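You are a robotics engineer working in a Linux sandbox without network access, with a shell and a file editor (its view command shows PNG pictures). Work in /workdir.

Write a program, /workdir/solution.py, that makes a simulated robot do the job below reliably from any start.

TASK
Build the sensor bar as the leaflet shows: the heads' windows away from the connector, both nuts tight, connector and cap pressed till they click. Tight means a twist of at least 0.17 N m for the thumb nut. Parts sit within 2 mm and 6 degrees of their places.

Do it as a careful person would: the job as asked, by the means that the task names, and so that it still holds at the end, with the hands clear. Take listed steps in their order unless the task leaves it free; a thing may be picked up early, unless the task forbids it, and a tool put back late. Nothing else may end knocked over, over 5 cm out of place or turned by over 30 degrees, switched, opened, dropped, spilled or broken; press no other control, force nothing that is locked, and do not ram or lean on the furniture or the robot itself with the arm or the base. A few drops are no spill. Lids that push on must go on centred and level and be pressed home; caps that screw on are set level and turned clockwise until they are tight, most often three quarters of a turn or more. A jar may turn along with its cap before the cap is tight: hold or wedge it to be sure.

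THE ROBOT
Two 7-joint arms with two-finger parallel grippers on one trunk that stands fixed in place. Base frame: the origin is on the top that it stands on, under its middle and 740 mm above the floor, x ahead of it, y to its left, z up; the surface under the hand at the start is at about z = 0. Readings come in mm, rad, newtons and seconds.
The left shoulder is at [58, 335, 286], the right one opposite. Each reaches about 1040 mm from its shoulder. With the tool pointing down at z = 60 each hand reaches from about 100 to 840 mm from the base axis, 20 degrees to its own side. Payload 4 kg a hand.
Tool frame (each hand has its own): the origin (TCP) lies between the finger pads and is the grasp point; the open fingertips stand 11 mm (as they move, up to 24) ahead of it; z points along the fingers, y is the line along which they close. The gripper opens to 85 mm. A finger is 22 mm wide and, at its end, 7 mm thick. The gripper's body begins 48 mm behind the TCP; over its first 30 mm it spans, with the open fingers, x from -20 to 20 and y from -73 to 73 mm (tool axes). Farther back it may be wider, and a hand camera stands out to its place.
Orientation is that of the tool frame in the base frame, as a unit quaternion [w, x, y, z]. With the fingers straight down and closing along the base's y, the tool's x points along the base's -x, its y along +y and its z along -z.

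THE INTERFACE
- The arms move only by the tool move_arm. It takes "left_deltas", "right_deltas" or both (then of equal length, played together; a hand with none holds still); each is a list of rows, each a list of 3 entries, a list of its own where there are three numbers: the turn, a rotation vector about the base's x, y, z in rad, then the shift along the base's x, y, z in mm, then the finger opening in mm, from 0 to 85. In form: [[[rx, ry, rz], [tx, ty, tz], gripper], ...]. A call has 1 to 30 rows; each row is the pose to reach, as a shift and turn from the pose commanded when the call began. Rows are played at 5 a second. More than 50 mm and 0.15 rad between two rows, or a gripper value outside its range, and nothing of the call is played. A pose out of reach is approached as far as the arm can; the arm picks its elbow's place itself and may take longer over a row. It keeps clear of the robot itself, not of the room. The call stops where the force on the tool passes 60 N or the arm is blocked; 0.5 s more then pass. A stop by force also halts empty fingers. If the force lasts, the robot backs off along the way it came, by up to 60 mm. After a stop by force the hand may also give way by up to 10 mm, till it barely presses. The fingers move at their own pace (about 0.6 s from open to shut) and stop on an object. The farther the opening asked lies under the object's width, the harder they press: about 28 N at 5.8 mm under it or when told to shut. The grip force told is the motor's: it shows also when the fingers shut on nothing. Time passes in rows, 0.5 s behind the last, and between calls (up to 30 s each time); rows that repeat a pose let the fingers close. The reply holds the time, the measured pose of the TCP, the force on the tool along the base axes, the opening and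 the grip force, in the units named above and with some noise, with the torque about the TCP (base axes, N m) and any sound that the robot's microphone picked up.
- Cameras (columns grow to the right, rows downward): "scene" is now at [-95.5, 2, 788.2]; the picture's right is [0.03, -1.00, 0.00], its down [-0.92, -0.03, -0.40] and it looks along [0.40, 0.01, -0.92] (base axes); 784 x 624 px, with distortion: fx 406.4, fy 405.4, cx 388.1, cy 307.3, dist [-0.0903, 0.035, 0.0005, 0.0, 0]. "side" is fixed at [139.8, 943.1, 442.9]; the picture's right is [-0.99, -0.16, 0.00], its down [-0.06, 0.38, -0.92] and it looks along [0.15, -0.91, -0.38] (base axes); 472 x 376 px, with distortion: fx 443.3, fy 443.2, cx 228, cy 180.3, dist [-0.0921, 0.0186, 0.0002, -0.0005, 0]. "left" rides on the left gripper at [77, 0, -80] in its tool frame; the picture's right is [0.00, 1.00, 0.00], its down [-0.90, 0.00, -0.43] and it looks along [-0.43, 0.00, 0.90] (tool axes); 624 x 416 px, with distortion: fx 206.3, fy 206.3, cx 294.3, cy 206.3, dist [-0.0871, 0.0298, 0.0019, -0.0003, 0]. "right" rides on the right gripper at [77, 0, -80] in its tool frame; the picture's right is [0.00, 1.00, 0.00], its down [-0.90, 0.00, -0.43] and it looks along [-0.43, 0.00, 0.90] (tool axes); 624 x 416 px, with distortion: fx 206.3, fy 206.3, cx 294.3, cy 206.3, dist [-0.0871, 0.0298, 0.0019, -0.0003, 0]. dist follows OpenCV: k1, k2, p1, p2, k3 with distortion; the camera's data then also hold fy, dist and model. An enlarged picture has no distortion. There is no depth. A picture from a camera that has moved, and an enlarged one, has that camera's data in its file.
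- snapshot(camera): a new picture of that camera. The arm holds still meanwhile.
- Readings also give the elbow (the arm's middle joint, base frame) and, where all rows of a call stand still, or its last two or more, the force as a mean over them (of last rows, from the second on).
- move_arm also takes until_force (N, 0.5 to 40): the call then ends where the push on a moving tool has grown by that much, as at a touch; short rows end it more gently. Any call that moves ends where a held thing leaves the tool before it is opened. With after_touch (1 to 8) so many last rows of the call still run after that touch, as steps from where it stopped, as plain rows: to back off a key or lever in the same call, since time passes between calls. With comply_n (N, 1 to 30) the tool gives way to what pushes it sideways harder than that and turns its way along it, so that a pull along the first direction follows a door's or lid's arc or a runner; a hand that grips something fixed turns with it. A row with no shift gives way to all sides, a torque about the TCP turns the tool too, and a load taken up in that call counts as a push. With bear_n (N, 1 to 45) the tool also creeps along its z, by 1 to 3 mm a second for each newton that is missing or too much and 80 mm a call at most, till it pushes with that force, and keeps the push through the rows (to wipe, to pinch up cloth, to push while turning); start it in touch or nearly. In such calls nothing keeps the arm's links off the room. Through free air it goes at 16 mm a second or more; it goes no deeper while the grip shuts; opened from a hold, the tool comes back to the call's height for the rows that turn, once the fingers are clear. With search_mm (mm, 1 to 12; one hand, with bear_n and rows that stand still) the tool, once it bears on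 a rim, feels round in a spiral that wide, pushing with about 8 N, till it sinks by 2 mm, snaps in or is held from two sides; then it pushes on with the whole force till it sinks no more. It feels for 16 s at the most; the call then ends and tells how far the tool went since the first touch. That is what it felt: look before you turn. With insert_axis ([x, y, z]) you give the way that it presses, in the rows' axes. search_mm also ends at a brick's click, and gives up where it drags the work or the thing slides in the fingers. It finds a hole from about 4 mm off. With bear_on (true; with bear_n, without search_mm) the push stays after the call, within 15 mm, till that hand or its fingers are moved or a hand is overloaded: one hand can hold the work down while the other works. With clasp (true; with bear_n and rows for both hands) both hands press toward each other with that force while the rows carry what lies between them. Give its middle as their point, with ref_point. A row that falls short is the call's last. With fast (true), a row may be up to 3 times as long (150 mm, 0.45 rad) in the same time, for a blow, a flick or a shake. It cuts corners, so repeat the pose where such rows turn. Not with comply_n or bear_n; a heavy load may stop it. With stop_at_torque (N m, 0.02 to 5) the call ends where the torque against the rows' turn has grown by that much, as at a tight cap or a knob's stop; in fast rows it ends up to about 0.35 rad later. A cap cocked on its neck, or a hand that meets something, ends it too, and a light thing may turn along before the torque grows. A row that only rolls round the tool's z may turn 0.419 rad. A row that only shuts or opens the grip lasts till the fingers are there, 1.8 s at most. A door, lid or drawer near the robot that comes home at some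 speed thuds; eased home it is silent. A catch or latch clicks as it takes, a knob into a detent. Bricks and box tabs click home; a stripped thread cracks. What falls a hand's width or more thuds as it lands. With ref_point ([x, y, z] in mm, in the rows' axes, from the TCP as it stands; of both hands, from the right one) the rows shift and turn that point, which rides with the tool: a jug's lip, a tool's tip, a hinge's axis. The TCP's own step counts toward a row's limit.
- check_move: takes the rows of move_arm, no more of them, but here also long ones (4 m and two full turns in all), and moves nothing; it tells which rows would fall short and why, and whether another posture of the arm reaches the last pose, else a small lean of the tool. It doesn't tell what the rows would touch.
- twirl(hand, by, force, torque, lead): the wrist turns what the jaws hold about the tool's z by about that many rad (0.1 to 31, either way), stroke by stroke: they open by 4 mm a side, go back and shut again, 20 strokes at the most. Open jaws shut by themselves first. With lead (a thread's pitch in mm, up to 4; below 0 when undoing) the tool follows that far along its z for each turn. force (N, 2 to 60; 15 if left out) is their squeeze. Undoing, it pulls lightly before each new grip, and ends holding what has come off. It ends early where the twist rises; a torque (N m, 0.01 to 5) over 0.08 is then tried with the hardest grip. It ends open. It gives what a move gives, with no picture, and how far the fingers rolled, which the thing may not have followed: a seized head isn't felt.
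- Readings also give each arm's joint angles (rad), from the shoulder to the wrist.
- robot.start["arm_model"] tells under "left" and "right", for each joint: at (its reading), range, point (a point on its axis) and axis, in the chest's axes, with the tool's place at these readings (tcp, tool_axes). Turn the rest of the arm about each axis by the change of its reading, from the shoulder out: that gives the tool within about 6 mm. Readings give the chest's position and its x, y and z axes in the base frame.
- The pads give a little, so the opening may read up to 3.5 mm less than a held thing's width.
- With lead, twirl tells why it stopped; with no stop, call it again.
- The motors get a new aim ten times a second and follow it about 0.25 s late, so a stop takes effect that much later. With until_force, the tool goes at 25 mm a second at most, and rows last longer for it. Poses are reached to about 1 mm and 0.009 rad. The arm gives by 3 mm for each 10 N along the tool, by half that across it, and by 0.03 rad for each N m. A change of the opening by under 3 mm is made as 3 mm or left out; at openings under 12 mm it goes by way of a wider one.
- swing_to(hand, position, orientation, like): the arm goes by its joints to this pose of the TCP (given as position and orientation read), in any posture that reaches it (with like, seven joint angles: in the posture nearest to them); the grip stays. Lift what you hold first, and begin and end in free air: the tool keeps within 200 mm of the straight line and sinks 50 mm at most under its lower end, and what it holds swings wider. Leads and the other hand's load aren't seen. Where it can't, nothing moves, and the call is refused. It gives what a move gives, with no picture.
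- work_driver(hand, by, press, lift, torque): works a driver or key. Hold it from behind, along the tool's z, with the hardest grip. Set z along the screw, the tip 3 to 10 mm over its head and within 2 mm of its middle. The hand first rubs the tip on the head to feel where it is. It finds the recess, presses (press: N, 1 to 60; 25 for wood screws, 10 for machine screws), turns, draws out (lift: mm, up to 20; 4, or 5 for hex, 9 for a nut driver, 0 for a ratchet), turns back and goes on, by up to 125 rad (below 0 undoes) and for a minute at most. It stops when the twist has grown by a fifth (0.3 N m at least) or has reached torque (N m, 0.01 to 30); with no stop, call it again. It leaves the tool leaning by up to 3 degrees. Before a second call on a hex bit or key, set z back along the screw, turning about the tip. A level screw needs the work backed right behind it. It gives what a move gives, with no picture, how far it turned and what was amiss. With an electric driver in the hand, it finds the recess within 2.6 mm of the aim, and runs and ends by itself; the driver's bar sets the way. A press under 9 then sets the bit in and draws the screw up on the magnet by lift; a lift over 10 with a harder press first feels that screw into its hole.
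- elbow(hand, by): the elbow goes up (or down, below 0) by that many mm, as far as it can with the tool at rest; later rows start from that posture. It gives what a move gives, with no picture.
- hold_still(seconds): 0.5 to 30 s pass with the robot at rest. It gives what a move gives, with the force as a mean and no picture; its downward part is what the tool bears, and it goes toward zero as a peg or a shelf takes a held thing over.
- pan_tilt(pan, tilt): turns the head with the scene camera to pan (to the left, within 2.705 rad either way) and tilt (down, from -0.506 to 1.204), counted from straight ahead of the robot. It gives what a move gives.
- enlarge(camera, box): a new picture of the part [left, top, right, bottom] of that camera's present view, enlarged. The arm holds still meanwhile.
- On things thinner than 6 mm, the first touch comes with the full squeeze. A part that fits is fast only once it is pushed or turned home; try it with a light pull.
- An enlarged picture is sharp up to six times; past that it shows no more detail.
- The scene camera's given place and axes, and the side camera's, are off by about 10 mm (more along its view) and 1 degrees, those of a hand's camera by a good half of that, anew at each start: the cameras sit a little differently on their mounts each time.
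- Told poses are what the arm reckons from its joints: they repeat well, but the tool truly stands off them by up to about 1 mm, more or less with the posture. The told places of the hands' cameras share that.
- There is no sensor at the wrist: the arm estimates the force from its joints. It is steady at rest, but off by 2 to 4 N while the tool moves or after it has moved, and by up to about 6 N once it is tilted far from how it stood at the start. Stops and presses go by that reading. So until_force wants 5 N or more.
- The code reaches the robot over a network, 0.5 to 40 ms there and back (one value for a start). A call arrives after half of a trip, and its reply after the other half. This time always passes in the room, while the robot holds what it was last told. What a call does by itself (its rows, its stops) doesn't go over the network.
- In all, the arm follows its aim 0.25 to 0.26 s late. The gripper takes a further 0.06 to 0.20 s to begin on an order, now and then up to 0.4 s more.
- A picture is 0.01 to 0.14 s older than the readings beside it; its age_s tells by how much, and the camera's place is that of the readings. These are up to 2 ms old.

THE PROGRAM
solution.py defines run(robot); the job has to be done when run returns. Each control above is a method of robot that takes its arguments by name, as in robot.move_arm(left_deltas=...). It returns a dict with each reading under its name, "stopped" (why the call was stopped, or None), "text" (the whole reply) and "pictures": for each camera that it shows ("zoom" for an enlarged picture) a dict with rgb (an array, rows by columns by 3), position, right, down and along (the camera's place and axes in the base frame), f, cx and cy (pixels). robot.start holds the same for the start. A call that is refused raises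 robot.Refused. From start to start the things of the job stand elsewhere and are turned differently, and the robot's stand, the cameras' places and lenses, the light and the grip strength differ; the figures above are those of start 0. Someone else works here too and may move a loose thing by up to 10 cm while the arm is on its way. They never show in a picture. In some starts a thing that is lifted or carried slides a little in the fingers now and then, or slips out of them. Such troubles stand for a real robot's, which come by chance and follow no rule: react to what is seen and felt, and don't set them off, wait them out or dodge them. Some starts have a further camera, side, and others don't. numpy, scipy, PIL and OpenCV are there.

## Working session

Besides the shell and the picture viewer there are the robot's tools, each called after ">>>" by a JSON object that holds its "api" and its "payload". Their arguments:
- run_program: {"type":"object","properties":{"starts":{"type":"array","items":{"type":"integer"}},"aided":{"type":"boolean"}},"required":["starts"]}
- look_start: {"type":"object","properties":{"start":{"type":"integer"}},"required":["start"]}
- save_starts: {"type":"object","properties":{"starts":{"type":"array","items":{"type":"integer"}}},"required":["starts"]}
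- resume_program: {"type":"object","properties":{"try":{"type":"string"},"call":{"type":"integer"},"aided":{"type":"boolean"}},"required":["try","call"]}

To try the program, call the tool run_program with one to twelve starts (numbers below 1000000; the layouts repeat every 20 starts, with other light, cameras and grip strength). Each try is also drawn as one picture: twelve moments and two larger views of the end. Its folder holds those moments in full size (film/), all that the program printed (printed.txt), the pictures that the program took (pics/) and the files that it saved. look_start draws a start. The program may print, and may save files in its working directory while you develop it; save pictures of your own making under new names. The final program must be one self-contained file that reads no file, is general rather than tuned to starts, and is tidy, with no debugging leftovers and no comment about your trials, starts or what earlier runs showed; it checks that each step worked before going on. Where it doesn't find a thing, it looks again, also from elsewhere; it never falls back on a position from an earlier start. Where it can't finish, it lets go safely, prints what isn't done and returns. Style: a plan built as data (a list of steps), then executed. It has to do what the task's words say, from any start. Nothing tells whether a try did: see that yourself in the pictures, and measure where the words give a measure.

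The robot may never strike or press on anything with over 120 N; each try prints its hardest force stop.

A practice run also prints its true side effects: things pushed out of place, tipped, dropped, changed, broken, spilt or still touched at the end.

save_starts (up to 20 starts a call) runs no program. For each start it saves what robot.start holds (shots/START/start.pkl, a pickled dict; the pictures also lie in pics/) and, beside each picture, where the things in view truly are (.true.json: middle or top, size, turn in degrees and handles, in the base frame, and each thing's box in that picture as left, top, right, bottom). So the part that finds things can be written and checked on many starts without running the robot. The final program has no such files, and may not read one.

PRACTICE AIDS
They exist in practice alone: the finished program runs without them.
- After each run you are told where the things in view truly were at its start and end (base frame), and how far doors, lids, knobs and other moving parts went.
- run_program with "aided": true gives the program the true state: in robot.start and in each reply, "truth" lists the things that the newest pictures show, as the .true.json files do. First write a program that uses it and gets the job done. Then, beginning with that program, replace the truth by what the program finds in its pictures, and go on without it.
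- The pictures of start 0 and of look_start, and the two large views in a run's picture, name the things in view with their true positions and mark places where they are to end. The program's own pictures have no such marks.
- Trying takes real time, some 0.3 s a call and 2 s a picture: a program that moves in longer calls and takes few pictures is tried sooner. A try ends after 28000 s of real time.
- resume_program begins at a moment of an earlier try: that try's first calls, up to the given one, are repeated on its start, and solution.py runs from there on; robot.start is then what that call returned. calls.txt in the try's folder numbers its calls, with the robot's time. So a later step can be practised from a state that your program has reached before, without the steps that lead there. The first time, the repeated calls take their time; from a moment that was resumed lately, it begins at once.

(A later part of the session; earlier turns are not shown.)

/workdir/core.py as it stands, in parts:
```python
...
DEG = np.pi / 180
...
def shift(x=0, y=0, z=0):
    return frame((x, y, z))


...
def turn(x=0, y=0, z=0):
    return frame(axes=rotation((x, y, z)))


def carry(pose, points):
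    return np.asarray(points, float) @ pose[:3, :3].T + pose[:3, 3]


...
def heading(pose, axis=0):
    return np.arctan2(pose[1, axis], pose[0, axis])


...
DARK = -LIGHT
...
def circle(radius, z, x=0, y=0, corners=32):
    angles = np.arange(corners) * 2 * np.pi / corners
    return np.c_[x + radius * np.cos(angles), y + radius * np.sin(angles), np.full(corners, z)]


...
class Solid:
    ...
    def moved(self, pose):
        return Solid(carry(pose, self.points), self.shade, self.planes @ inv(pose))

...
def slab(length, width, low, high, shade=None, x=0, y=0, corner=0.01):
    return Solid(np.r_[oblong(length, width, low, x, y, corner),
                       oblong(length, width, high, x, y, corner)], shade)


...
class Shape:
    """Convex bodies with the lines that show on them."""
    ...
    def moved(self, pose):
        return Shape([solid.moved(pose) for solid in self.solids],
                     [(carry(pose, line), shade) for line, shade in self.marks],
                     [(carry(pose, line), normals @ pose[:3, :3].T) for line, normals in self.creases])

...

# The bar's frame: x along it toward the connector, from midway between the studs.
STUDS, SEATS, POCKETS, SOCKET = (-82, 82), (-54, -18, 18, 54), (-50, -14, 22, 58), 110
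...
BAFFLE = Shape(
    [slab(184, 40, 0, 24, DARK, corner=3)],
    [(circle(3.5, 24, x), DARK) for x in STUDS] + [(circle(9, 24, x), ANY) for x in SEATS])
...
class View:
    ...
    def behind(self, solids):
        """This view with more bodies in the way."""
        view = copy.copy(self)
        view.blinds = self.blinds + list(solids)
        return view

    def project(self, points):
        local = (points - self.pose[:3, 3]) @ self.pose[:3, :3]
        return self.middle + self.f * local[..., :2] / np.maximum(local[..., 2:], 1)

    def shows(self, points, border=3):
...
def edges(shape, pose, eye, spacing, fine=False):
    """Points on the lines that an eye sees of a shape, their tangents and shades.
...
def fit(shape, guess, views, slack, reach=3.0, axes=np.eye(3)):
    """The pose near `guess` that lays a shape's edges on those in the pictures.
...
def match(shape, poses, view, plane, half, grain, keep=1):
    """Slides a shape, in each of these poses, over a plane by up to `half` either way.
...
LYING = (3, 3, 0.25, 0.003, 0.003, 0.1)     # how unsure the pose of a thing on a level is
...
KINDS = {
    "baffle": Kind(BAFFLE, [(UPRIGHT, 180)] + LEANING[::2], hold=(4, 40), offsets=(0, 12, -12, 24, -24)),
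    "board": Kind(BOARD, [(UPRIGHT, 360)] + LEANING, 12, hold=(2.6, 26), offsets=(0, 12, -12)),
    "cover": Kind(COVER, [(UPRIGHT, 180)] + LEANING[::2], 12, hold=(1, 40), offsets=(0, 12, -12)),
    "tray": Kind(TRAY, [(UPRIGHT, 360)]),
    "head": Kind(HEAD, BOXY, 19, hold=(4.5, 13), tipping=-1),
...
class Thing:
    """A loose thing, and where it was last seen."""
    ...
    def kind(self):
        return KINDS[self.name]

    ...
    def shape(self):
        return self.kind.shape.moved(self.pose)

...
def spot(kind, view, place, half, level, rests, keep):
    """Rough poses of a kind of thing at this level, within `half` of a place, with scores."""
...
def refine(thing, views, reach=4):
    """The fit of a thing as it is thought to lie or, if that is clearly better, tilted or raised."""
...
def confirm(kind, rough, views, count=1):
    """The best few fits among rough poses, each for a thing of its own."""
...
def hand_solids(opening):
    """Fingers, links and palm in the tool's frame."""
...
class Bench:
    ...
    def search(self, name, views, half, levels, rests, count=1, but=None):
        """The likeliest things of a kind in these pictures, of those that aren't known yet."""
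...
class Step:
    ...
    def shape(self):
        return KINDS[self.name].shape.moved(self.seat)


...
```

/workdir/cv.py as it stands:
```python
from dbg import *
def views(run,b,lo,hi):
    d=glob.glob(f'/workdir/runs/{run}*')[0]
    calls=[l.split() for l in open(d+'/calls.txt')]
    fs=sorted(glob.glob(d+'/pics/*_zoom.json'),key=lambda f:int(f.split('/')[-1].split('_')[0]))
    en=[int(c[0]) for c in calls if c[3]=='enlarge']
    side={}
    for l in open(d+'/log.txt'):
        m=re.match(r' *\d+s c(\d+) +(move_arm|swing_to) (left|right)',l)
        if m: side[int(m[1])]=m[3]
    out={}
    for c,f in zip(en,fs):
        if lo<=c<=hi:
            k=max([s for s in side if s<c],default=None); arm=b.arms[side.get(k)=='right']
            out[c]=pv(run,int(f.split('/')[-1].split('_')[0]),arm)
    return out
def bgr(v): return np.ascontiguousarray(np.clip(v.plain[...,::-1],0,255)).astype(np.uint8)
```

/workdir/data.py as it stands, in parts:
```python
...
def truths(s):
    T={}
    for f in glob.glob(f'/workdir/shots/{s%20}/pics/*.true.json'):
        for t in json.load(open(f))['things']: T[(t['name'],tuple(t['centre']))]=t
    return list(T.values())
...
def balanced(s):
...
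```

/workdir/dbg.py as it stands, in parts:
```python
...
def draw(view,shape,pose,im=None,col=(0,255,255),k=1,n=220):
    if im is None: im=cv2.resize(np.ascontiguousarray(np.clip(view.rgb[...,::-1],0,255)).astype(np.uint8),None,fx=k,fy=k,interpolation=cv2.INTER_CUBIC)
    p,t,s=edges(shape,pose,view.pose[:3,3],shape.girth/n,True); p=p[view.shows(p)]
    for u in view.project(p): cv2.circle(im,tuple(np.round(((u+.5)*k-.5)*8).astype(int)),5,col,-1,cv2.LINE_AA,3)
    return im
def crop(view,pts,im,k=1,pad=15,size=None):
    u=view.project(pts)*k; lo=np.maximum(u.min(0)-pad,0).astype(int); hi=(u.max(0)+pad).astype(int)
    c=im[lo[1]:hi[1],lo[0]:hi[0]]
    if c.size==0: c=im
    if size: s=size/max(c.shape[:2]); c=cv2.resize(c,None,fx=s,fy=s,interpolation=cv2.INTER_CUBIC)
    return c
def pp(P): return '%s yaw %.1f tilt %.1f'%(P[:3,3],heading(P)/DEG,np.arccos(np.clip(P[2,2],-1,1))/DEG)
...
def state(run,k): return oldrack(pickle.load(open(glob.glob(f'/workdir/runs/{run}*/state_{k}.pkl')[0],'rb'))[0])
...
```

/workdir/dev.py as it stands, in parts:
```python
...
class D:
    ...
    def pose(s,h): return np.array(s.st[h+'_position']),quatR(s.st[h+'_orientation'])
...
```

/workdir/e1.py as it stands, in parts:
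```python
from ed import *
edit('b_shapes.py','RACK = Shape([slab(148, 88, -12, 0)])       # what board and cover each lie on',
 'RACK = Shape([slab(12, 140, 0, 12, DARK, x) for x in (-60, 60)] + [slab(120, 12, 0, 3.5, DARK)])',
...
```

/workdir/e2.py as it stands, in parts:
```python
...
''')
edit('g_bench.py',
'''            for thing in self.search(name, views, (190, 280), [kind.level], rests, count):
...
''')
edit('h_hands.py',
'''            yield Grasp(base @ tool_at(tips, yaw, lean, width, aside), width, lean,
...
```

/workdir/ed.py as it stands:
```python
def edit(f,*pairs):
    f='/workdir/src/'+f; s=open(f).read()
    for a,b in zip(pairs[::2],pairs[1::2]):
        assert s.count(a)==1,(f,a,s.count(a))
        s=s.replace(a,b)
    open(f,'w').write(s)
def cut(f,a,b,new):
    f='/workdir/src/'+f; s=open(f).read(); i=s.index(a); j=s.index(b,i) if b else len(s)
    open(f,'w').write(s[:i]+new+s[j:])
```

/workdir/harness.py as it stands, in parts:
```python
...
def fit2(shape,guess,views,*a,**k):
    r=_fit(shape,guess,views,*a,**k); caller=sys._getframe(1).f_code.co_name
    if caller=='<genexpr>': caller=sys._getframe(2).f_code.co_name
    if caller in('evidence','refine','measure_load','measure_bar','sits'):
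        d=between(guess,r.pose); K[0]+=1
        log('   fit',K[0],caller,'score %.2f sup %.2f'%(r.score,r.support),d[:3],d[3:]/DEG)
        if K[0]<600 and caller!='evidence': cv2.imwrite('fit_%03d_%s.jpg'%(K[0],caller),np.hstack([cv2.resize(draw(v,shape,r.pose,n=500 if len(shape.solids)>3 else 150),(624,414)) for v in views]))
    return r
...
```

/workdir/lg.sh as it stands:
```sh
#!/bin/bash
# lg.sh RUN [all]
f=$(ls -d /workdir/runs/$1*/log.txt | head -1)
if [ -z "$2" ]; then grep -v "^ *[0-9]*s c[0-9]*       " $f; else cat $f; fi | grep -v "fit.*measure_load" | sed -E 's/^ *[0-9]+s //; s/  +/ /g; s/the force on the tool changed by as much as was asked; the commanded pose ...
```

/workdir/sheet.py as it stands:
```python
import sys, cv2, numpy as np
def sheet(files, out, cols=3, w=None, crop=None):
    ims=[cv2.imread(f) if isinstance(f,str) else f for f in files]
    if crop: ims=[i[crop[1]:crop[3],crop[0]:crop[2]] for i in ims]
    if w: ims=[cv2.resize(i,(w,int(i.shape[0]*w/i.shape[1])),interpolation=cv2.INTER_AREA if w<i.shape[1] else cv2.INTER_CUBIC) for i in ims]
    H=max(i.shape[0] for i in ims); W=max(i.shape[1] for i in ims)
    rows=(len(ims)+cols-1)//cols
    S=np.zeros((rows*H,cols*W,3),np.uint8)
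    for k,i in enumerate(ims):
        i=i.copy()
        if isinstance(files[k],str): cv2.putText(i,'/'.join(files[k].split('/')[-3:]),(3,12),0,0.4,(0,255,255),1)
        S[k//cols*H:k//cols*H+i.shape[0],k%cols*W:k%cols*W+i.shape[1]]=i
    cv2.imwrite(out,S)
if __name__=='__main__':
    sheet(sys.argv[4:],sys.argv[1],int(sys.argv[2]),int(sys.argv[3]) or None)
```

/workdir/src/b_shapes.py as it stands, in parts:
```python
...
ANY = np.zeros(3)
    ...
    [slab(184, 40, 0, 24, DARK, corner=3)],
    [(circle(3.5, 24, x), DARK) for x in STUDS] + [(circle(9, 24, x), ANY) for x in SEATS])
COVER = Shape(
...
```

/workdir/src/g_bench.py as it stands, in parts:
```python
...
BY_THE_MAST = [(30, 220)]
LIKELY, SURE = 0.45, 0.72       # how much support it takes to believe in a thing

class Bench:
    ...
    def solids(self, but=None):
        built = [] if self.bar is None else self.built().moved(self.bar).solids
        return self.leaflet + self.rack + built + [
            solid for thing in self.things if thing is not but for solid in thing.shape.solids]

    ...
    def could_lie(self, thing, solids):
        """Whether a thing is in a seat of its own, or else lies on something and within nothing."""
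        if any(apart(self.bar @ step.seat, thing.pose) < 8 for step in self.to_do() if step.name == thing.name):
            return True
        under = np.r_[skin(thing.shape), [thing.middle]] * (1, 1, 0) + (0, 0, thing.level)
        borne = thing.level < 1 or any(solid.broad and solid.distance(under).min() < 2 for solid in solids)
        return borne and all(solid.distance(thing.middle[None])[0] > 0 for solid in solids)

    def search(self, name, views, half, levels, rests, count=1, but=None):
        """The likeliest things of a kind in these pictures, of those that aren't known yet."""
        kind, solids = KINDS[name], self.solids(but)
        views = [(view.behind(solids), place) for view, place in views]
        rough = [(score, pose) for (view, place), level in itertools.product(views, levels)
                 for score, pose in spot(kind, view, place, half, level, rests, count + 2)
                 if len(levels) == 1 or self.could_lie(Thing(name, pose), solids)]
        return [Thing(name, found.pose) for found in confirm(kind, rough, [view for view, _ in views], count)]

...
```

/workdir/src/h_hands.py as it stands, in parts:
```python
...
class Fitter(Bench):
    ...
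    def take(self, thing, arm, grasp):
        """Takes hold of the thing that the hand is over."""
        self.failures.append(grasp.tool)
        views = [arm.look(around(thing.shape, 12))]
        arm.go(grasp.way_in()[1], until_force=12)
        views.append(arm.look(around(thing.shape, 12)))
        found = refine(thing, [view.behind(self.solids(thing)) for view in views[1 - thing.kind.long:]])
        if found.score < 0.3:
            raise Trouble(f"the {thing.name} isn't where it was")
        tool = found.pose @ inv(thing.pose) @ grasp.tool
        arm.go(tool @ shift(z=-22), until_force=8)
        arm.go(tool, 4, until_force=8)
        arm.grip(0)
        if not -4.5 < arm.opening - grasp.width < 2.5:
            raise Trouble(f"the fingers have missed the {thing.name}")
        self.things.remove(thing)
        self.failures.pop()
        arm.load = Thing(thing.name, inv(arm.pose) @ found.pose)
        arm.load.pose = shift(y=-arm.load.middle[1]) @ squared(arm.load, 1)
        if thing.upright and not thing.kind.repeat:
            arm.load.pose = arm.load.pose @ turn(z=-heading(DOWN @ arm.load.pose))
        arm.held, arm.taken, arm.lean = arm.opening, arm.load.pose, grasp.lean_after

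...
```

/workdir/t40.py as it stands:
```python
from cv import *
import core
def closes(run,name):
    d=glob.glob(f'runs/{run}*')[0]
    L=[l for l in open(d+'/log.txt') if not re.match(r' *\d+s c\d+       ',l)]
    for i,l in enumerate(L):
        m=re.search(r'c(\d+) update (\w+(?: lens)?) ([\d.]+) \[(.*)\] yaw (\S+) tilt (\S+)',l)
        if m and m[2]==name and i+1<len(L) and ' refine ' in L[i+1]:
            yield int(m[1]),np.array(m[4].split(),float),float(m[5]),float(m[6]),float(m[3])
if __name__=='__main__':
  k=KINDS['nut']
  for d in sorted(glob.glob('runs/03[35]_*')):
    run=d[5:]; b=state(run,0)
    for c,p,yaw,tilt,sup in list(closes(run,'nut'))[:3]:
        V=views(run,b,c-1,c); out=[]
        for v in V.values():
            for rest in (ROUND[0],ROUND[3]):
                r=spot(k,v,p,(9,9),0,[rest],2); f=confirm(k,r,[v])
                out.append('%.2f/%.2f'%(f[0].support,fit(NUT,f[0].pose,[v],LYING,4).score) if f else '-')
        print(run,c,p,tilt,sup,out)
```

```bash
cd /workdir && d=runs/035_start338; python3 sheet.py v/s.png 3 520 $d/fit_114_refine.jpg $d/fit_134_refine.jpg $d/fit_146_refine.jpg $d/fit_162_refine.jpg $d/fit_151_refine.jpg $d/fit_193_refine.jpg; W=160 ./lg.sh 035_start338 | awk '/c398/{f=1} f' | grep -v "fit .* evidence" | grep "take\|STEP\|!!\|refine" | head -40
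```

```text
c399 fit 203 refine score 0.60 sup 0.64 [-0.01 -0.01 0.06] [0.06 0.04 0. ]
c399 fit 204 refine score 0.62 sup 0.66 [-0.02 0.19 0.52] [0.39 0.11 0.04]
c427 fit 208 refine score 0.61 sup 0.66 [-0.01 0.01 0.09] [0.1 0.04 0.01]
c427 fit 209 refine score 0.64 sup 0.69 [-0.01 0.19 0.5 ] [0.35 0.08 0.05]
c430 fit 214 refine score 0.64 sup 0.67 [-0. 0.03 0.08] [0.13 0.04 0.01]
c430 fit 215 refine score 0.67 sup 0.70 [0.05 0.37 0.69] [0.42 0.07 0.06]
c433 fit 220 refine score 0.61 sup 0.66 [-0.01 -0. 0.08] [0.1 0.06 0.01]
c433 fit 221 refine score 0.62 sup 0.67 [-0.01 0.15 0.39] [0.38 0.21 0.03]
c436 fit 225 refine score 0.62 sup 0.67 [-0.01 0.03 0.04] [0.13 0.02 0.01]
c436 fit 226 refine score 0.64 sup 0.68 [-0.02 0.16 0.42] [0.34 0.05 0.04]
c441 fit 235 refine score 0.39 sup 0.40 [-0.6 -0.05 -0. ] [-0. -0. -0.01]
c441 fit 236 refine score 0.42 sup 0.44 [ 1.16 0.69 -1.11] [-4.24 -9.94 1.96]
c444 fit 244 refine score 0.41 sup 0.43 [-0.04 -0.04 -0.01] [-0.02 -0. 0.06]
c444 fit 245 refine score 0.48 sup 0.47 [ 0.83 -0.18 -4.4 ] [ 2.61 -14.26 -1.48]
c453 fit 246 refine score 0.27 sup 0.25 [-1.66 -1.19 0.25] [ 0. 0.07 -0.1 ]
c453 fit 247 refine score 0.28 sup 0.28 [-2.03 0.55 1.66] [ 1.4 -0.21 0.02]
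c453 !! take the baffle isn't where it was
c468 STEP 6 baffle
c473 fit 260 refine score 0.54 sup 0.61 [-1.47 0.14 -0.02] [0. 0.01 0.03]
c473 fit 261 refine score 0.53 sup 0.60 [-0.27 0.13 -7.63] [-6.77 0.58 0.06]
c476 fit 266 refine score 0.20 sup 0.19 [ 1.47 -0.34 0.01] [ 0.01 0.01 -0.08]
c476 fit 267 refine score 0.24 sup 0.23 [1.33 0.22 1.62] [ 3.24 0.4 -0.08]
c481 fit 272 refine score 0.23 sup 0.22 [ 0.08 -2.11 0. ] [ 0. -0.01 0.16]
c481 fit 273 refine score 0.24 sup 0.23 [1.93 1.31 2.5 ] [ 0.63 -1.73 0.8 ]
c484 fit 278 refine score 0.23 sup 0.22 [-0.98 -2.17 0.01] [0. 0. 0.21]
c484 fit 279 refine score 0.23 sup 0.22 [ 0.27 -0.04 0.05] [-0.25 -0.9 0.41]
c517 fit 283 refine score 0.61 sup 0.65 [-0.02 -0.04 0.17] [ 0.06 0.08 -0. ]
c517 fit 284 refine score 0.65 sup 0.70 [0. 0.29 0.77] [0.43 0.03 0.06]
c522 fit 292 refine score 0.23 sup 0.22 [-0.31 -0.09 0. ] [0.01 0.01 0.5 ]
c522 fit 293 refine score 0.24 sup 0.24 [ -0.18 -0.31 -10.63] [ -0.15 -17.19 -0.57]
c525 fit 302 refine score 0.36 sup 0.37 [-0.2 0.07 -0.05] [ 0.02 0.01 -0.04]
c525 fit 303 refine score 0.21 sup 0.20 [-3.5 4.73 0.17] [ 1.47 -6.75 2.87]
c528 fit 313 refine score 0.39 sup 0.41 [-0.12 0.11 -0.01] [-0. -0.02 0.03]
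c528 fit 314 refine score 0.41 sup 0.42 [-0.13 1.54 -4.98] [ 2.61 -10.65 -1.29]
c537 fit 319 refine score 0.41 sup 0.40 [1.02 0.15 0.01] [ 0.01 0. -0.03]
c537 fit 320 refine score 0.44 sup 0.42 [-2.01 -1.83 5.85] [-1.66 -5.13 -2.11]
c540 fit 323 refine score 0.30 sup 0.30 [0.53 1.01 0.01] [ 0. -0. -0.31]
c540 fit 324 refine score 0.28 sup 0.28 [-0.06 0.22 0.63] [12. -1.39 -0.59]
c565 fit 328 refine score 0.81 sup 0.90 [ 0.01 -0.05 0.19] [ 0.04 0.04 -0. ]
c565 fit 329 refine score 0.81 sup 0.89 [-0.09 0.14 0.34] [0.22 0.08 0.06]
```

View /workdir/v/s.png

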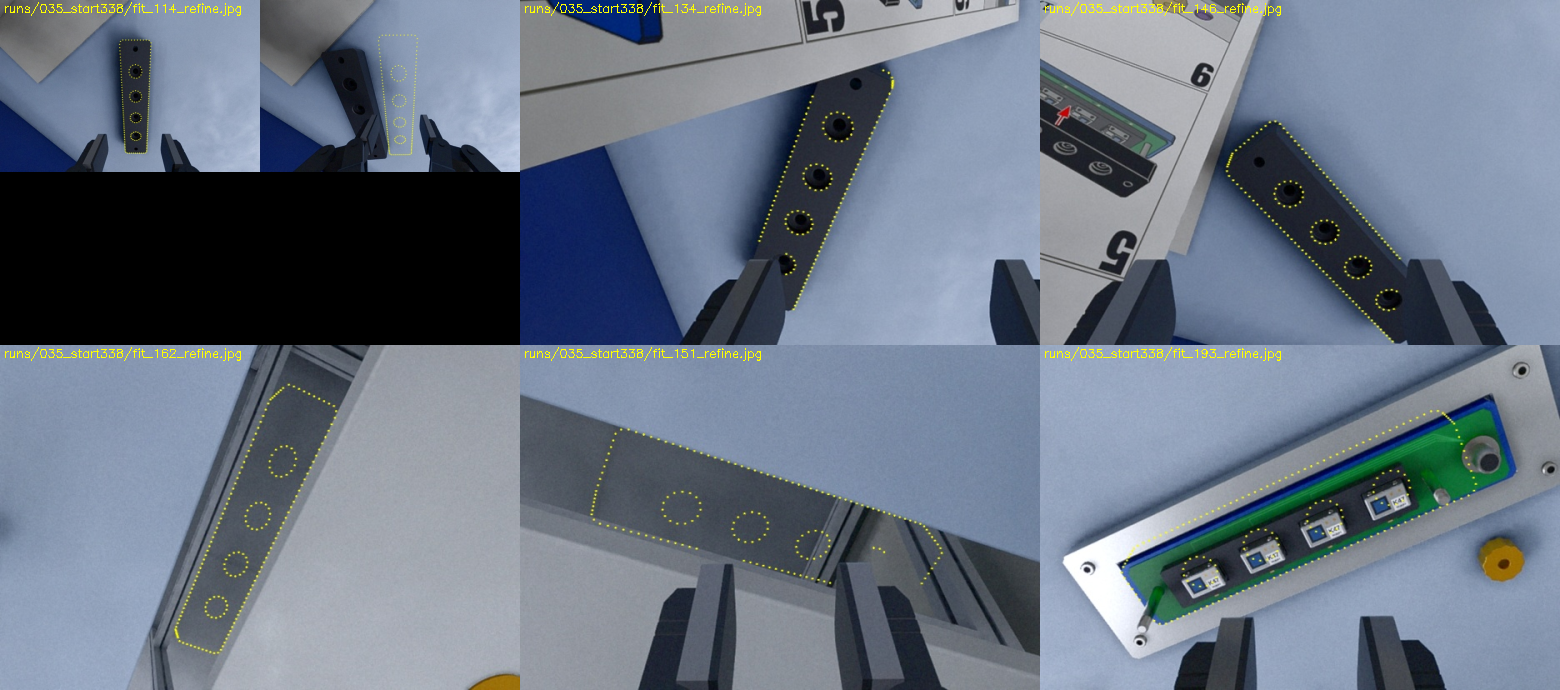

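```bash
cd /workdir && export OMP_NUM_THREADS=1 OPENBLAS_NUM_THREADS=1 && cat > t44.py <<'E'
from cv import *
from t40 import closes
def inside(kind,pose,view):
    points=edges(kind.shape,pose,view.pose[:3,3],2)[0]; points=0.7*points+0.3*carry(pose,kind.middle); points=points[view.shows(points)]
    c,r=np.round(view.project(points)).astype(int).T; return cv2.cvtColor(view.plain[None,r,c]/255,cv2.COLOR_RGB2HSV)[0]
for name in ('baffle','cover','board','connector','head'):
  print(name)
  for d in sorted(glob.glob('runs/03[35]_*')):
    run=d[5:]; b=state(run,0); k=KINDS[name]
    cs=list(closes(run,name)); 
    for c,p,yaw,tilt,sup in (cs[::3] if name=='baffle' and len(cs)>5 else cs[:1]):
        if tilt>30 and name!='connector': continue
        V=views(run,b,c,c)
        for v in V.values():
            v.blinds=[s.moved(v.tool) for s in hand_solids(50)]
            P=shift(*p)@turn(z=yaw*DEG)
            if name=='connector':
                f=confirm(k,spot(k,v,p,(20,20),0,k.rests,2),[v])
                if not f: continue
                P=f[0].pose
            h=inside(k,P,v)
            if len(h): print('  ',run[-3:],c,'sup %.2f'%sup,p.round(),'V',np.percentile(h[:,2],[10,30,50,70,90]),'S',np.percentile(h[:,1],[10,30,50,70,90]))
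E
python3 t44.py
```

```text
baffle
   302 279 sup 0.74 [465. 495.   0.] V [0.14 0.18 0.19 0.19 0.2 ] S [0.07 0.1  0.1  0.12 0.15]
   303 422 sup 0.93 [415. 297.   0.] V [0.1  0.11 0.27 0.3  0.32] S [0.09 0.1  0.12 0.15 0.23]
   305 328 sup 0.75 [497. 318.   0.] V [0.13 0.16 0.17 0.18 0.19] S [0.03 0.05 0.08 0.1  0.13]
   306 285 sup 0.89 [161. 201.   0.] V [0.12 0.14 0.23 0.26 0.29] S [0.08 0.1  0.11 0.15 0.21]
   309 321 sup 0.81 [515. 490.   0.] V [0.18 0.19 0.2  0.24 0.25] S [0.12 0.13 0.15 0.19 0.21]
   311 291 sup 0.86 [380. 595.   0.] V [0.26 0.31 0.33 0.34 0.36] S [0.08 0.1  0.11 0.12 0.15]
   314 435 sup 0.76 [390. 254.   0.] V [0.14 0.2  0.2  0.21 0.22] S [0.06 0.08 0.11 0.13 0.15]
   316 327 sup 0.68 [484. 221.   0.] V [0.18 0.21 0.22 0.23 0.23] S [0.09 0.11 0.11 0.13 0.15]
   324 297 sup 0.91 [470. 552.   0.] V [0.09 0.1  0.25 0.27 0.29] S [0.08 0.09 0.1  0.15 0.21]
   330 317 sup 0.88 [553. 391.   0.] V [0.15 0.24 0.27 0.3  0.32] S [0.08 0.1  0.1  0.1  0.11]
   335 528 sup 0.77 [473. 486.   0.] V [0.16 0.19 0.19 0.2  0.21] S [0.07 0.09 0.1  0.11 0.12]
   337 283 sup 0.71 [535. 328.   0.] V [0.16 0.24 0.26 0.28 0.3 ] S [0.05 0.07 0.08 0.09 0.12]
   338 304 sup 0.68 [577. 267.   0.] V [0.25 0.28 0.29 0.31 0.32] S [0.09 0.1  0.11 0.12 0.13]
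   338 340 sup 0.59 [612. 214.   0.] V [0.13 0.15 0.16 0.19 0.23] S [0.1  0.13 0.15 0.16 0.25]
   338 373 sup 0.35 [ 458. -659.   18.] V [0.29 0.32 0.34 0.36 0.42] S [0.09 0.11 0.12 0.13 0.15]
   338 383 sup 0.46 [319. -17.  19.] V [0.16 0.32 0.36 0.45 0.52] S [0.08 0.17 0.42 0.49 0.53]
   338 399 sup 0.64 [630. 244.   0.] V [0.13 0.16 0.17 0.17 0.18] S [0.08 0.11 0.11 0.13 0.15]
   338 433 sup 0.66 [630. 244.   0.] V [0.14 0.17 0.17 0.18 0.18] S [0.08 0.11 0.11 0.13 0.15]
   338 444 sup 0.43 [320.  10.  19.] V [0.15 0.23 0.31 0.35 0.44] S [0.07 0.11 0.46 0.5  0.54]
   338 481 sup 0.00 [ 452. -685.    0.] V [0.34 0.36 0.39 0.43 0.52] S [0.09 0.1  0.11 0.12 0.13]
   338 522 sup 0.00 [311.   8.  29.] V [0.18 0.21 0.34 0.61 0.65] S [0.08 0.08 0.09 0.11 0.34]
   338 537 sup 0.40 [ 438. -718.   28.] V [0.22 0.33 0.36 0.38 0.4 ] S [0.06 0.1  0.13 0.14 0.16]
   339 324 sup 0.73 [483. 439.   0.] V [0.15 0.19 0.19 0.2  0.21] S [0.07 0.08 0.1  0.11 0.15]
cover
   302 469 sup 0.78 [268. 443.  12.] V [0.21 0.56 0.57 0.58 0.61] S [0.04 0.05 0.05 0.05 0.1 ]
   303 624 sup 0.77 [183. 298.  12.] V [0.16 0.65 0.75 0.94 1.11] S [0.08 0.09 0.1  0.11 0.18]
   305 495 sup 0.78 [252. 321.  12.] V [0.15 0.7  0.82 0.95 1.09] S [0.04 0.06 0.07 0.08 0.13]
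   306 460 sup 1.06 [273. 318.  12.] V [0.25 0.89 1.1  1.19 1.19] S [0.1  0.11 0.12 0.13 0.14]
   309 499 sup 0.71 [234. 486.  12.] V [0.25 0.64 0.69 0.77 0.94] S [0.09 0.09 0.1  0.1  0.17]
   311 472 sup 0.75 [143. 507.  12.] V [0.24 0.63 0.65 0.68 0.74] S [0.06 0.07 0.08 0.09 0.14]
   314 619 sup 0.85 [130. 174.  12.] V [0.15 0.45 0.65 0.78 1.03] S [0.07 0.08 0.09 0.09 0.18]
   316 518 sup 0.80 [137. 143.  12.] V [0.29 0.69 0.74 0.81 1.09] S [0.07 0.08 0.09 0.11 0.17]
   324 477 sup 0.73 [136. 501.  12.] V [0.26 0.58 0.59 0.62 0.67] S [0.09 0.09 0.1  0.1  0.13]
   330 506 sup 0.75 [285. 327.  12.] V [0.19 0.63 0.71 0.74 0.77] S [0.06 0.06 0.06 0.07 0.1 ]
   335 750 sup 0.75 [174. 417.  12.] V [0.31 0.62 0.7  0.8  1.05] S [0.08 0.08 0.09 0.1  0.15]
   337 498 sup 1.01 [200. 337.  12.] V [0.24 1.03 1.27 1.38 1.42] S [0.07 0.08 0.1  0.12 0.14]
   338 733 sup 0.74 [172. 292.  12.] V [0.2  0.64 0.68 0.88 1.1 ] S [0.07 0.08 0.09 0.1  0.19]
   339 508 sup 0.87 [262. 316.  12.] V [0.19 0.89 1.14 1.25 1.28] S [0.07 0.09 0.12 0.14 0.15]
board
   302 60 sup 1.22 [347. 458.  12.] V [0.17 0.2  0.21 0.22 0.29] S [0.08 0.09 0.11 0.3  0.51]
   303 60 sup 0.90 [259. 328.  12.] V [0.2  0.23 0.26 0.28 0.33] S [0.09 0.11 0.12 0.14 0.55]
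   305 60 sup 1.10 [328. 349.  12.] V [0.14 0.17 0.18 0.19 0.25] S [0.04 0.08 0.1  0.2  0.57]
   306 59 sup 1.00 [352. 336.  12.] V [0.16 0.19 0.2  0.21 0.25] S [0.1  0.12 0.12 0.16 0.6 ]
   309 59 sup 1.08 [312. 506.  12.] V [0.18 0.2  0.21 0.22 0.3 ] S [0.11 0.12 0.14 0.29 0.52]
   311 59 sup 1.25 [223. 511.  12.] V [0.17 0.2  0.22 0.25 0.38] S [0.09 0.11 0.14 0.29 0.4 ]
   314 61 sup 0.96 [207. 196.  12.] V [0.22 0.25 0.28 0.3  0.36] S [0.1  0.1  0.11 0.12 0.49]
   316 58 sup 1.14 [211. 111.  12.] V [0.17 0.21 0.24 0.26 0.28] S [0.09 0.1  0.11 0.13 0.54]
   324 59 sup 1.07 [217. 494.  12.] V [0.17 0.2  0.21 0.22 0.34] S [0.08 0.1  0.11 0.25 0.4 ]
   328 62 sup 1.00 [299. 290.  12.] V [0.13 0.16 0.18 0.19 0.24] S [0.07 0.1  0.13 0.19 0.51]
   330 62 sup 1.09 [352. 372.  12.] V [0.15 0.19 0.2  0.21 0.27] S [0.07 0.1  0.1  0.13 0.65]
   333 61 sup 0.91 [251. 287.  12.] V [0.18 0.21 0.23 0.26 0.33] S [0.08 0.1  0.11 0.14 0.54]
   335 58 sup 1.06 [254. 409.  12.] V [0.17 0.2  0.21 0.22 0.33] S [0.07 0.09 0.1  0.22 0.39]
   337 62 sup 1.23 [281. 345.  12.] V [0.13 0.16 0.17 0.19 0.28] S [0.05 0.09 0.12 0.33 0.43]
   338 60 sup 1.00 [251. 277.  12.] V [0.18 0.21 0.23 0.24 0.3 ] S [0.09 0.12 0.14 0.2  0.51]
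   339 62 sup 0.86 [338. 342.  12.] V [0.15 0.18 0.19 0.2  0.23] S [0.07 0.09 0.1  0.13 0.62]
connector
   302 208 sup 0.78 [138. 103.  10.] V [0.38 0.43 0.46 0.71 0.93] S [0.02 0.03 0.05 0.07 0.18]
   303 226 sup 0.70 [370.  75.  10.] V [0.41 0.45 0.48 0.54 0.72] S [0.01 0.03 0.05 0.14 0.2 ]
   305 256 sup 0.72 [ 473. -299.   10.] V [0.38 0.45 0.49 0.56 0.65] S [0.02 0.03 0.05 0.09 0.15]
   306 216 sup 0.63 [386. -26.  10.] V [0.38 0.42 0.44 0.47 0.78] S [0.02 0.04 0.07 0.11 0.2 ]
   309 247 sup 0.70 [ 502. -183.   10.] V [0.38 0.43 0.47 0.55 0.73] S [0.05 0.07 0.09 0.12 0.21]
   311 204 sup 0.86 [379. 161.  10.] V [0.48 0.54 0.56 0.68 0.8 ] S [0.01 0.03 0.06 0.12 0.19]
   314 273 sup 0.81 [ 460. -332.   10.] V [0.29 0.4  0.43 0.52 0.73] S [0.02 0.03 0.05 0.12 0.2 ]
   316 231 sup 0.44 [ 455. -374.   10.] V [0.31 0.39 0.41 0.43 0.46] S [0.01 0.02 0.06 0.11 0.19]
   324 229 sup 0.77 [475. 186.  10.] V [0.38 0.4  0.45 0.52 0.71] S [0.01 0.03 0.06 0.12 0.19]
   328 285 sup 0.71 [ 201. -149.   10.] V [0.44 0.46 0.55 0.87 1.14] S [0.03 0.05 0.08 0.13 0.17]
   330 219 sup 0.76 [365. -59.  10.] V [0.32 0.42 0.44 0.53 0.69] S [0.01 0.03 0.04 0.09 0.15]
   333 262 sup 0.70 [ 503. -540.   10.] V [0.31 0.36 0.38 0.47 0.76] S [0.01 0.04 0.06 0.11 0.2 ]
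   335 223 sup 0.55 [ 272. -364.   10.] V [0.37 0.42 0.44 0.49 0.63] S [0.02 0.04 0.06 0.1  0.2 ]
   337 219 sup 0.61 [220. -77.  10.] V [0.34 0.38 0.41 0.53 0.79] S [0.03 0.05 0.07 0.15 0.19]
   338 237 sup 0.69 [ 75. -98.  10.] V [0.39 0.41 0.43 0.46 0.58] S [0.01 0.03 0.07 0.12 0.19]
   339 251 sup 0.81 [ 338. -443.   10.] V [0.33 0.39 0.46 0.55 0.61] S [0.01 0.02 0.05 0.08 0.24]
head
   302 89 sup 1.66 [ 216. -223.   19.] V [0.41 0.75 0.91 1.12 1.15] S [0.06 0.07 0.08 0.19 0.39]
   303 94 sup 2.01 [ 285. -266.   19.] V [0.18 0.44 0.46 0.58 0.82] S [0.06 0.07 0.1  0.13 0.51]
   305 96 sup 1.85 [ 275. -378.   19.] V [0.24 0.44 0.58 0.68 0.87] S [0.05 0.06 0.07 0.11 0.52]
   306 94 sup 1.80 [ 263. -350.   19.] V [0.34 0.48 0.64 0.72 0.82] S [0.08 0.09 0.1  0.11 0.52]
   309 88 sup 1.77 [137. -79.  19.] V [0.2  0.33 0.44 0.64 0.76] S [0.07 0.08 0.1  0.12 0.52]
   311 90 sup 1.64 [243.  -9.  19.] V [0.23 0.38 0.48 0.76 0.91] S [0.07 0.08 0.09 0.12 0.5 ]
   314 95 sup 1.76 [ 270. -357.   19.] V [0.21 0.36 0.47 0.69 0.91] S [0.07 0.08 0.08 0.11 0.53]
   316 87 sup 1.45 [ 266. -502.   19.] V [0.23 0.33 0.48 0.78 0.88] S [0.07 0.09 0.1  0.12 0.51]
   324 114 sup 1.74 [251.  57.  19.] V [0.2  0.33 0.46 0.68 0.86] S [0.06 0.08 0.1  0.13 0.54]
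   328 96 sup 1.80 [ 256. -463.   19.] V [0.32 0.44 0.56 0.66 0.76] S [0.07 0.07 0.08 0.11 0.52]
   330 93 sup 1.70 [ 260. -288.   19.] V [0.4  0.55 0.74 0.88 0.97] S [0.06 0.07 0.07 0.33 0.51]
   333 92 sup 2.02 [ 271. -423.   19.] V [0.14 0.36 0.41 0.5  0.72] S [0.05 0.07 0.09 0.12 0.51]
   335 107 sup 1.84 [ 227. -201.   19.] V [0.43 0.67 1.   1.09 1.19] S [0.06 0.08 0.1  0.22 0.45]
   337 96 sup 1.66 [ 244. -329.   19.] V [0.18 0.2  0.34 0.58 0.95] S [0.05 0.08 0.09 0.11 0.56]
   338 95 sup 1.79 [ 270. -370.   19.] V [0.18 0.32 0.44 0.59 0.8 ] S [0.07 0.08 0.1  0.13 0.53]
   339 107 sup 1.52 [ 169. -321.   19.] V [0.28 0.42 0.46 0.65 0.85] S [0.07 0.08 0.09 0.12 0.52]
```

```bash
cd /workdir && export OMP_NUM_THREADS=1 OPENBLAS_NUM_THREADS=1 && cat > t45.py <<'E'
from data import *
for s in range(20):
    d=balanced(s); bar=d['cal']['left'][1]; ys=np.arange(-800,801,4); out=[]
    for sign in (1,-1):
      e=[]
      for v in d['sweep']:
        P=np.c_[np.full(len(ys),v.cell[0]),ys,0*ys]; ok=v.shows(P)&(sign*ys>500)
        if ok.sum()>40:
            c=v.plain[tuple(np.round(v.project(P[ok])).astype(int).T[::-1])]; blue=(c[:,2]-c[:,0])/c[:,2]>0.17
            if blue.any() and not blue.all(): e.append(int((sign*ys[ok][blue]).max()*sign-bar[1,3]))
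      out.append(e)
    T=[t for t in truths(s) if t['name']!='leaflet']
    print(s,'bar',bar[:2,3].round(),'yaw %.1f'%(heading(bar)/DEG),out,[int(f(t['centre'][1] for t in T)-bar[1,3]) for f in(min,max)])
E
python3 t45.py
cat > t46.py <<'E'
from cv import *
from t40 import closes
import itertools
def B(a,b,inner=None):
    return Shape([slab(184,40,0,24,DARK,corner=3)],[(circle(3.5,24,x),a*DARK) for x in STUDS]+[(circle(r,24,x),b*DARK) for x in SEATS for r in inner])
M=[BAFFLE,B(2,2,[9]),B(3,3,[9]),B(3,3,[8.5]),B(5,5,[9])]
for d in sorted(glob.glob('runs/03[35]_*')):
    run=d[5:]; b=state(run,0); cs=list(closes(run,'baffle'))
    for c,p,yaw,tilt,sup in (cs[::2] if len(cs)>5 else cs[:1]):
        if tilt>3: continue
        for v in views(run,b,c,c).values():
            v.blinds=[s.moved(v.tool) for s in hand_solids(50)]+b.leaflet
            print(run[-3:],c,p.round(),['%.2f'%fit(m,shift(*p)@turn(z=yaw*DEG),[v],LYING,4).support for m in M])
E
python3 t46.py
```

```text
0 bar [315.  66.] yaw -90.1 [[634, 630], [-661, -665]] [-467, 318]
1 bar [315.  65.] yaw -90.1 [[635, 631], [-660, -664]] [-500, 350]
2 bar [316. 114.] yaw -90.1 [[633, 633], []] [-495, 380]
3 bar [315.  66.] yaw -89.9 [[634, 634], [-661, -665]] [-485, 247]
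4 bar [315. 266.] yaw -90.0 [[418, 418, 534, 482], []] [-495, 286]
5 bar [315.  15.] yaw -90.0 [[633, 633], [-662, -662]] [-497, 320]
6 bar [316.  65.] yaw -90.1 [[631, 631], [-664, -664]] [-483, 257]
7 bar [ 315. -235.] yaw -89.9 [[], [-449, -565]] [-491, 364]
8 bar [315. -35.] yaw -90.1 [[634, 634], [-661, -661]] [-441, 343]
9 bar [315. 165.] yaw -90.0 [[631, 635], []] [-379, 325]
10 bar [315.  65.] yaw -90.2 [[631, 631], [-664, -664]] [-493, 327]
11 bar [315. 265.] yaw -90.0 [[418, 418, 534, 534], []] [-484, 329]
12 bar [315. 166.] yaw -89.9 [[630, 630], []] [-489, 341]
13 bar [316. -34.] yaw -90.0 [[634, 634], [-661, -665]] [-506, 308]
14 bar [316. -34.] yaw -89.9 [[634, 634], [-661, -661]] [-451, 287]
15 bar [314. 167.] yaw -89.8 [[629, 629], []] [-519, 318]
16 bar [ 315. -134.] yaw -90.0 [[], [-665, -661]] [-453, 356]
17 bar [315.  65.] yaw -90.0 [[630, 630], [-661, -661]] [-490, 271]
18 bar [314.  15.] yaw -90.0 [[632, 632], [-663, -663]] [-500, 276]
19 bar [314.  65.] yaw -90.1 [[630, 630], [-661, -661]] [-522, 374]
302 279 [465. 495.   0.] ['0.74', '0.78', '0.78', '0.89', '0.79']
303 422 [415. 297.   0.] ['0.93', '1.00', '1.00', '0.97', '1.01']
305 328 [497. 318.   0.] ['0.74', '0.81', '0.82', '0.93', '0.82']
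306 285 [161. 201.   0.] ['0.88', '0.92', '0.93', '0.86', '0.93']
309 321 [515. 490.   0.] ['0.74', '0.78', '0.79', '0.91', '0.79']
311 291 [380. 595.   0.] ['0.83', '0.87', '0.88', '0.76', '0.89']
314 435 [390. 254.   0.] ['0.76', '0.82', '0.82', '0.96', '0.83']
316 327 [484. 221.   0.] ['0.63', '0.67', '0.67', '0.83', '0.67']
324 297 [470. 552.   0.] ['0.85', '0.90', '0.91', '0.77', '0.92']
330 317 [553. 391.   0.] ['0.90', '0.98', '0.98', '0.99', '0.99']
335 528 [473. 486.   0.] ['0.77', '0.82', '0.83', '1.00', '0.83']
337 283 [535. 328.   0.] ['0.71', '0.79', '0.79', '0.77', '0.80']
338 304 [577. 267.   0.] ['0.64', '0.69', '0.69', '0.58', '0.70']
338 333 [630. 245.   0.] ['0.50', '0.53', '0.54', '0.60', '0.54']
338 343 [630. 245.   0.] ['0.61', '0.62', '0.63', '0.71', '0.63']
338 380 [322.   2.  29.] ['0.41', '0.38', '0.39', '0.38', '0.40']
338 386 [323.   6.  19.] ['0.45', '0.38', '0.39', '0.38', '0.41']
338 399 [630. 244.   0.] ['0.64', '0.70', '0.71', '0.84', '0.71']
338 430 [630. 245.   0.] ['0.67', '0.70', '0.70', '0.80', '0.70']
338 436 [630. 245.   0.] ['0.67', '0.70', '0.71', '0.84', '0.71']
338 444 [320.  10.  19.] ['0.44', '0.35', '0.35', '0.36', '0.35']
338 476 [ 336. -691.    0.] ['0.18', '0.18', '0.19', '0.21', '0.22']
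338 484 [ 439. -685.    0.] ['0.24', '0.23', '0.26', '0.27', '0.29']
338 522 [311.   8.  29.] ['0.22', '0.22', '0.24', '0.25', '0.27']
338 528 [324. -26.  29.] ['0.41', '0.34', '0.34', '0.34', '0.35']
339 324 [483. 439.   0.] ['0.72', '0.77', '0.77', '0.90', '0.78']
```

```bash
cd /workdir && export OMP_NUM_THREADS=1 OPENBLAS_NUM_THREADS=1 && sed -i 's/^M=.*/M=[BAFFLE,B(2,2,[8.6]),B(2,2,[8.7]),B(2,2,[8.8]),B(3,3,[8.7])]/' t46.py && python3 t46.py; cat > t47.py <<'E'
import re,glob,collections,numpy as np
S=collections.defaultdict(list)
for f in sorted(glob.glob('runs/03[35]*/log.txt')):
    L=[l for l in open(f) if not re.match(r' *\d+s c\d+       ',l)]
    for i,l in enumerate(L):
        m=re.search(r'c\d+ take (\w+( lens)?) ',l)
        if m: S[m[1]].append((float(re.search(r'score ([\d.]+)',L[i-2])[1]),f[5:17]))
for k,v in S.items(): print(k,len(v),np.percentile([x[0] for x in v],[0,10,50,90]).round(2),sorted(v)[:4])
E
python3 t47.py
```

```text
302 279 [465. 495.   0.] ['0.74', '0.84', '0.81', '0.80', '0.81']
303 422 [415. 297.   0.] ['0.93', '0.97', '0.97', '0.99', '0.98']
305 328 [497. 318.   0.] ['0.74', '0.93', '0.88', '0.84', '0.89']
306 285 [161. 201.   0.] ['0.88', '0.90', '0.90', '0.93', '0.91']
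309 321 [515. 490.   0.] ['0.74', '0.86', '0.84', '0.82', '0.85']
311 291 [380. 595.   0.] ['0.83', '0.82', '0.84', '0.87', '0.85']
314 435 [390. 254.   0.] ['0.76', '0.93', '0.88', '0.87', '0.88']
316 327 [484. 221.   0.] ['0.63', '0.82', '0.78', '0.71', '0.79']
324 297 [470. 552.   0.] ['0.85', '0.79', '0.81', '0.85', '0.82']
330 317 [553. 391.   0.] ['0.90', '0.99', '1.00', '1.00', '1.01']
335 528 [473. 486.   0.] ['0.77', '0.92', '0.86', '0.85', '0.87']
337 283 [535. 328.   0.] ['0.71', '0.81', '0.81', '0.81', '0.82']
338 304 [577. 267.   0.] ['0.64', '0.63', '0.67', '0.70', '0.68']
338 333 [630. 245.   0.] ['0.50', '0.60', '0.60', '0.56', '0.61']
338 343 [630. 245.   0.] ['0.61', '0.66', '0.64', '0.64', '0.65']
338 380 [322.   2.  29.] ['0.41', '0.38', '0.35', '0.36', '0.36']
338 386 [323.   6.  19.] ['0.45', '0.37', '0.38', '0.37', '0.39']
338 399 [630. 244.   0.] ['0.64', '0.80', '0.73', '0.72', '0.74']
338 430 [630. 245.   0.] ['0.67', '0.75', '0.73', '0.72', '0.73']
338 436 [630. 245.   0.] ['0.67', '0.78', '0.73', '0.72', '0.74']
338 444 [320.  10.  19.] ['0.44', '0.35', '0.35', '0.36', '0.36']
338 476 [ 336. -691.    0.] ['0.18', '0.19', '0.19', '0.18', '0.21']
338 484 [ 439. -685.    0.] ['0.24', '0.24', '0.24', '0.24', '0.26']
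338 522 [311.   8.  29.] ['0.22', '0.24', '0.24', '0.22', '0.27']
338 528 [324. -26.  29.] ['0.41', '0.32', '0.33', '0.34', '0.34']
339 324 [483. 439.   0.] ['0.72', '0.84', '0.82', '0.80', '0.82']
board 18 [0.76 0.78 0.81 0.85] [(0.76, '035_start335'), (0.78, '035_start328'), (0.78, '035_start335'), (0.79, '033_start311')]
head 76 [0.8  0.86 0.92 0.96] [(0.8, '033_start309'), (0.8, '035_start339'), (0.81, '033_start309'), (0.84, '033_start314')]
connector 40 [0.41 0.47 0.6  0.71] [(0.41, '035_start330'), (0.42, '033_start303'), (0.42, '035_start335'), (0.47, '033_start311')]
baffle 16 [0.61 0.66 0.73 0.86] [(0.61, '035_start338'), (0.65, '033_start316'), (0.66, '033_start303'), (0.66, '035_start339')]
red lens 17 [0.92 0.93 0.95 0.96] [(0.92, '033_start302'), (0.92, '035_start338'), (0.93, '035_start337'), (0.94, '033_start314')]
green lens 19 [0.68 0.87 0.91 0.92] [(0.68, '035_start335'), (0.85, '035_start335'), (0.88, '033_start316'), (0.88, '035_start339')]
yellow lens 21 [0.94 0.95 0.96 0.97] [(0.94, '035_start328'), (0.94, '035_start335'), (0.95, '033_start311'), (0.95, '033_start314')]
purple lens 18 [0.87 0.9  0.91 0.92] [(0.87, '035_start335'), (0.9, '033_start302'), (0.9, '033_start303'), (0.9, '033_start311')]
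cover 22 [0.89 0.9  0.94 0.97] [(0.89, '033_start302'), (0.9, '033_start302'), (0.9, '035_start324'), (0.91, '035_start335')]
nut 34 [0.78 0.81 0.86 0.91] [(0.78, '035_start330'), (0.8, '033_start311'), (0.8, '035_start324'), (0.81, '033_start302')]
cap 16 [0.78 0.94 0.97 0.98] [(0.78, '033_start316'), (0.94, '035_start335'), (0.95, '033_start302'), (0.96, '033_start306')]
```

```bash
cd /workdir && export OMP_NUM_THREADS=1 OPENBLAS_NUM_THREADS=1 && cat > e4.py <<'E'
from ed import *
edit('b_shapes.py','[(circle(3.5, 24, x), DARK) for x in STUDS] + [(circle(9, 24, x), ANY) for x in SEATS])','[(circle(3.5, 24, x), 2 * DARK) for x in STUDS] + [(circle(8.6, 24, x), 2 * DARK) for x in SEATS])')
edit('h_hands.py','''        found = refine(thing, [view.behind(self.solids(thing)) for view in views[1 - thing.kind.long:]])
        if found.score < 0.3:
''','''        views = [view.behind(self.solids(thing)) for view in views]
        found = refine(thing, views if thing.kind.long else views[1:])
        if fit(thing.kind.shape, found.pose, views[1:], LYING, 1).score < 0.33:
''')
edit('g_bench.py','''                 if len(levels) == 1 or self.could_lie(Thing(name, pose), solids)]
''','''                 if abs(pose[1, 3] - self.bar[1, 3]) < BENCH
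                 and (len(levels) == 1 or self.could_lie(Thing(name, pose), solids))]
''','LIKELY, SURE =','BENCH = 650                     # how far the bench reaches to either side of the bar\nLIKELY, SURE =')
E
python3 e4.py; ./build.sh; cat > t48.py <<'E'
from cv import *
from t40 import closes
k=KINDS['connector']; D=[]
for d in sorted(glob.glob('runs/03[35]_*')):
    run=d[5:]; b=state(run,0)
    for c,p,yaw,tilt,sup in list(closes(run,'connector'))[:2]:
        for v in views(run,b,c,c).values():
            v.blinds=[s.moved(v.tool) for s in hand_solids(25)]
            f=confirm(k,spot(k,v,p,(20,20),0,k.rests,2),[v])
            if f:
                g=fit(k.shape,f[0].pose,[v],LYING,2); D.append((v,g.pose)); print(run[-3:],c,'%.2f %.2f'%(g.score,g.support),pp(g.pose))
pickle.dump(D,open('conn.pkl','wb'))
sheet([crop(v,carry(p,k.shape.points),draw(v,k.shape,p,k=3,n=60),k=3,pad=40,size=390) for v,p in D[:12]],'v/s.png',4)
E
python3 t48.py
```

```text
302 208 0.54 0.78 [138.09 103.04   9.44] yaw 109.5 tilt 90.0
302 230 0.65 1.00 [208.83 143.64   0.12] yaw -3.7 tilt 0.2
303 226 0.50 0.70 [370.04  75.24   9.43] yaw 57.7 tilt 90.0
303 250 0.66 1.03 [451.96 125.07   0.17] yaw -2.0 tilt 0.1
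305 256 0.52 0.72 [ 472.96 -298.56    9.67] yaw 25.5 tilt 90.1
305 280 0.73 1.16 [ 480.88 -464.63    0.13] yaw -0.1 tilt 0.2
306 216 0.47 0.63 [385.9  -26.05   9.61] yaw 34.6 tilt 90.1
306 243 0.71 1.13 [419.64 -83.06   0.13] yaw -4.6 tilt 0.1
309 247 0.50 0.69 [ 502.11 -183.35    9.61] yaw 62.5 tilt 90.0
309 271 0.68 1.07 [ 480.3  -225.03    0.13] yaw -0.7 tilt 0.1
311 204 0.56 0.86 [378.93 161.34   9.51] yaw 84.9 tilt 89.9
311 227 0.48 0.64 [111.11 -89.93  12.76] yaw 59.7 tilt 105.4
314 273 0.55 0.81 [ 460.4  -332.24    9.44] yaw 22.8 tilt 89.9
316 231 0.38 0.44 [ 456.81 -374.64    9.6 ] yaw 92.5 tilt 90.1
316 234 0.41 0.52 [ 456.96 -374.53    9.64] yaw 91.9 tilt 90.0
324 229 0.54 0.77 [474.52 186.18   9.38] yaw 123.2 tilt 90.1
324 253 0.68 1.07 [451.06 234.39   0.2 ] yaw -1.5 tilt 0.1
328 285 0.51 0.71 [ 201.4  -149.28    9.5 ] yaw 76.7 tilt 90.1
328 305 0.47 0.61 [ 159.97 -162.39   12.87] yaw -97.8 tilt 105.4
330 219 0.53 0.75 [364.88 -58.94   9.42] yaw 175.7 tilt 90.0
330 241 0.47 0.62 [181.41 104.78  12.86] yaw -0.7 tilt 105.4
333 262 0.50 0.70 [ 503.36 -540.1     9.49] yaw 91.7 tilt 90.0
335 223 0.43 0.55 [ 271.74 -363.82    9.57] yaw 34.0 tilt 90.1
335 245 0.47 0.66 [ 163.7  -316.32   12.68] yaw 19.5 tilt 105.4
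337 219 0.46 0.61 [220.14 -76.79   9.63] yaw 177.9 tilt 90.1
337 241 0.62 0.95 [ 149.75 -176.32    0.1 ] yaw -0.5 tilt 0.1
338 237 0.49 0.69 [ 75.28 -97.49   9.42] yaw 98.4 tilt 90.0
338 259 0.69 1.09 [120.4  -43.51   0.13] yaw 5.1 tilt 0.1
339 251 0.55 0.81 [ 337.85 -442.67    9.53] yaw 14.5 tilt 90.0
339 274 0.63 0.97 [ 481.03 -474.73    0.05] yaw -1.1 tilt 0.1
```

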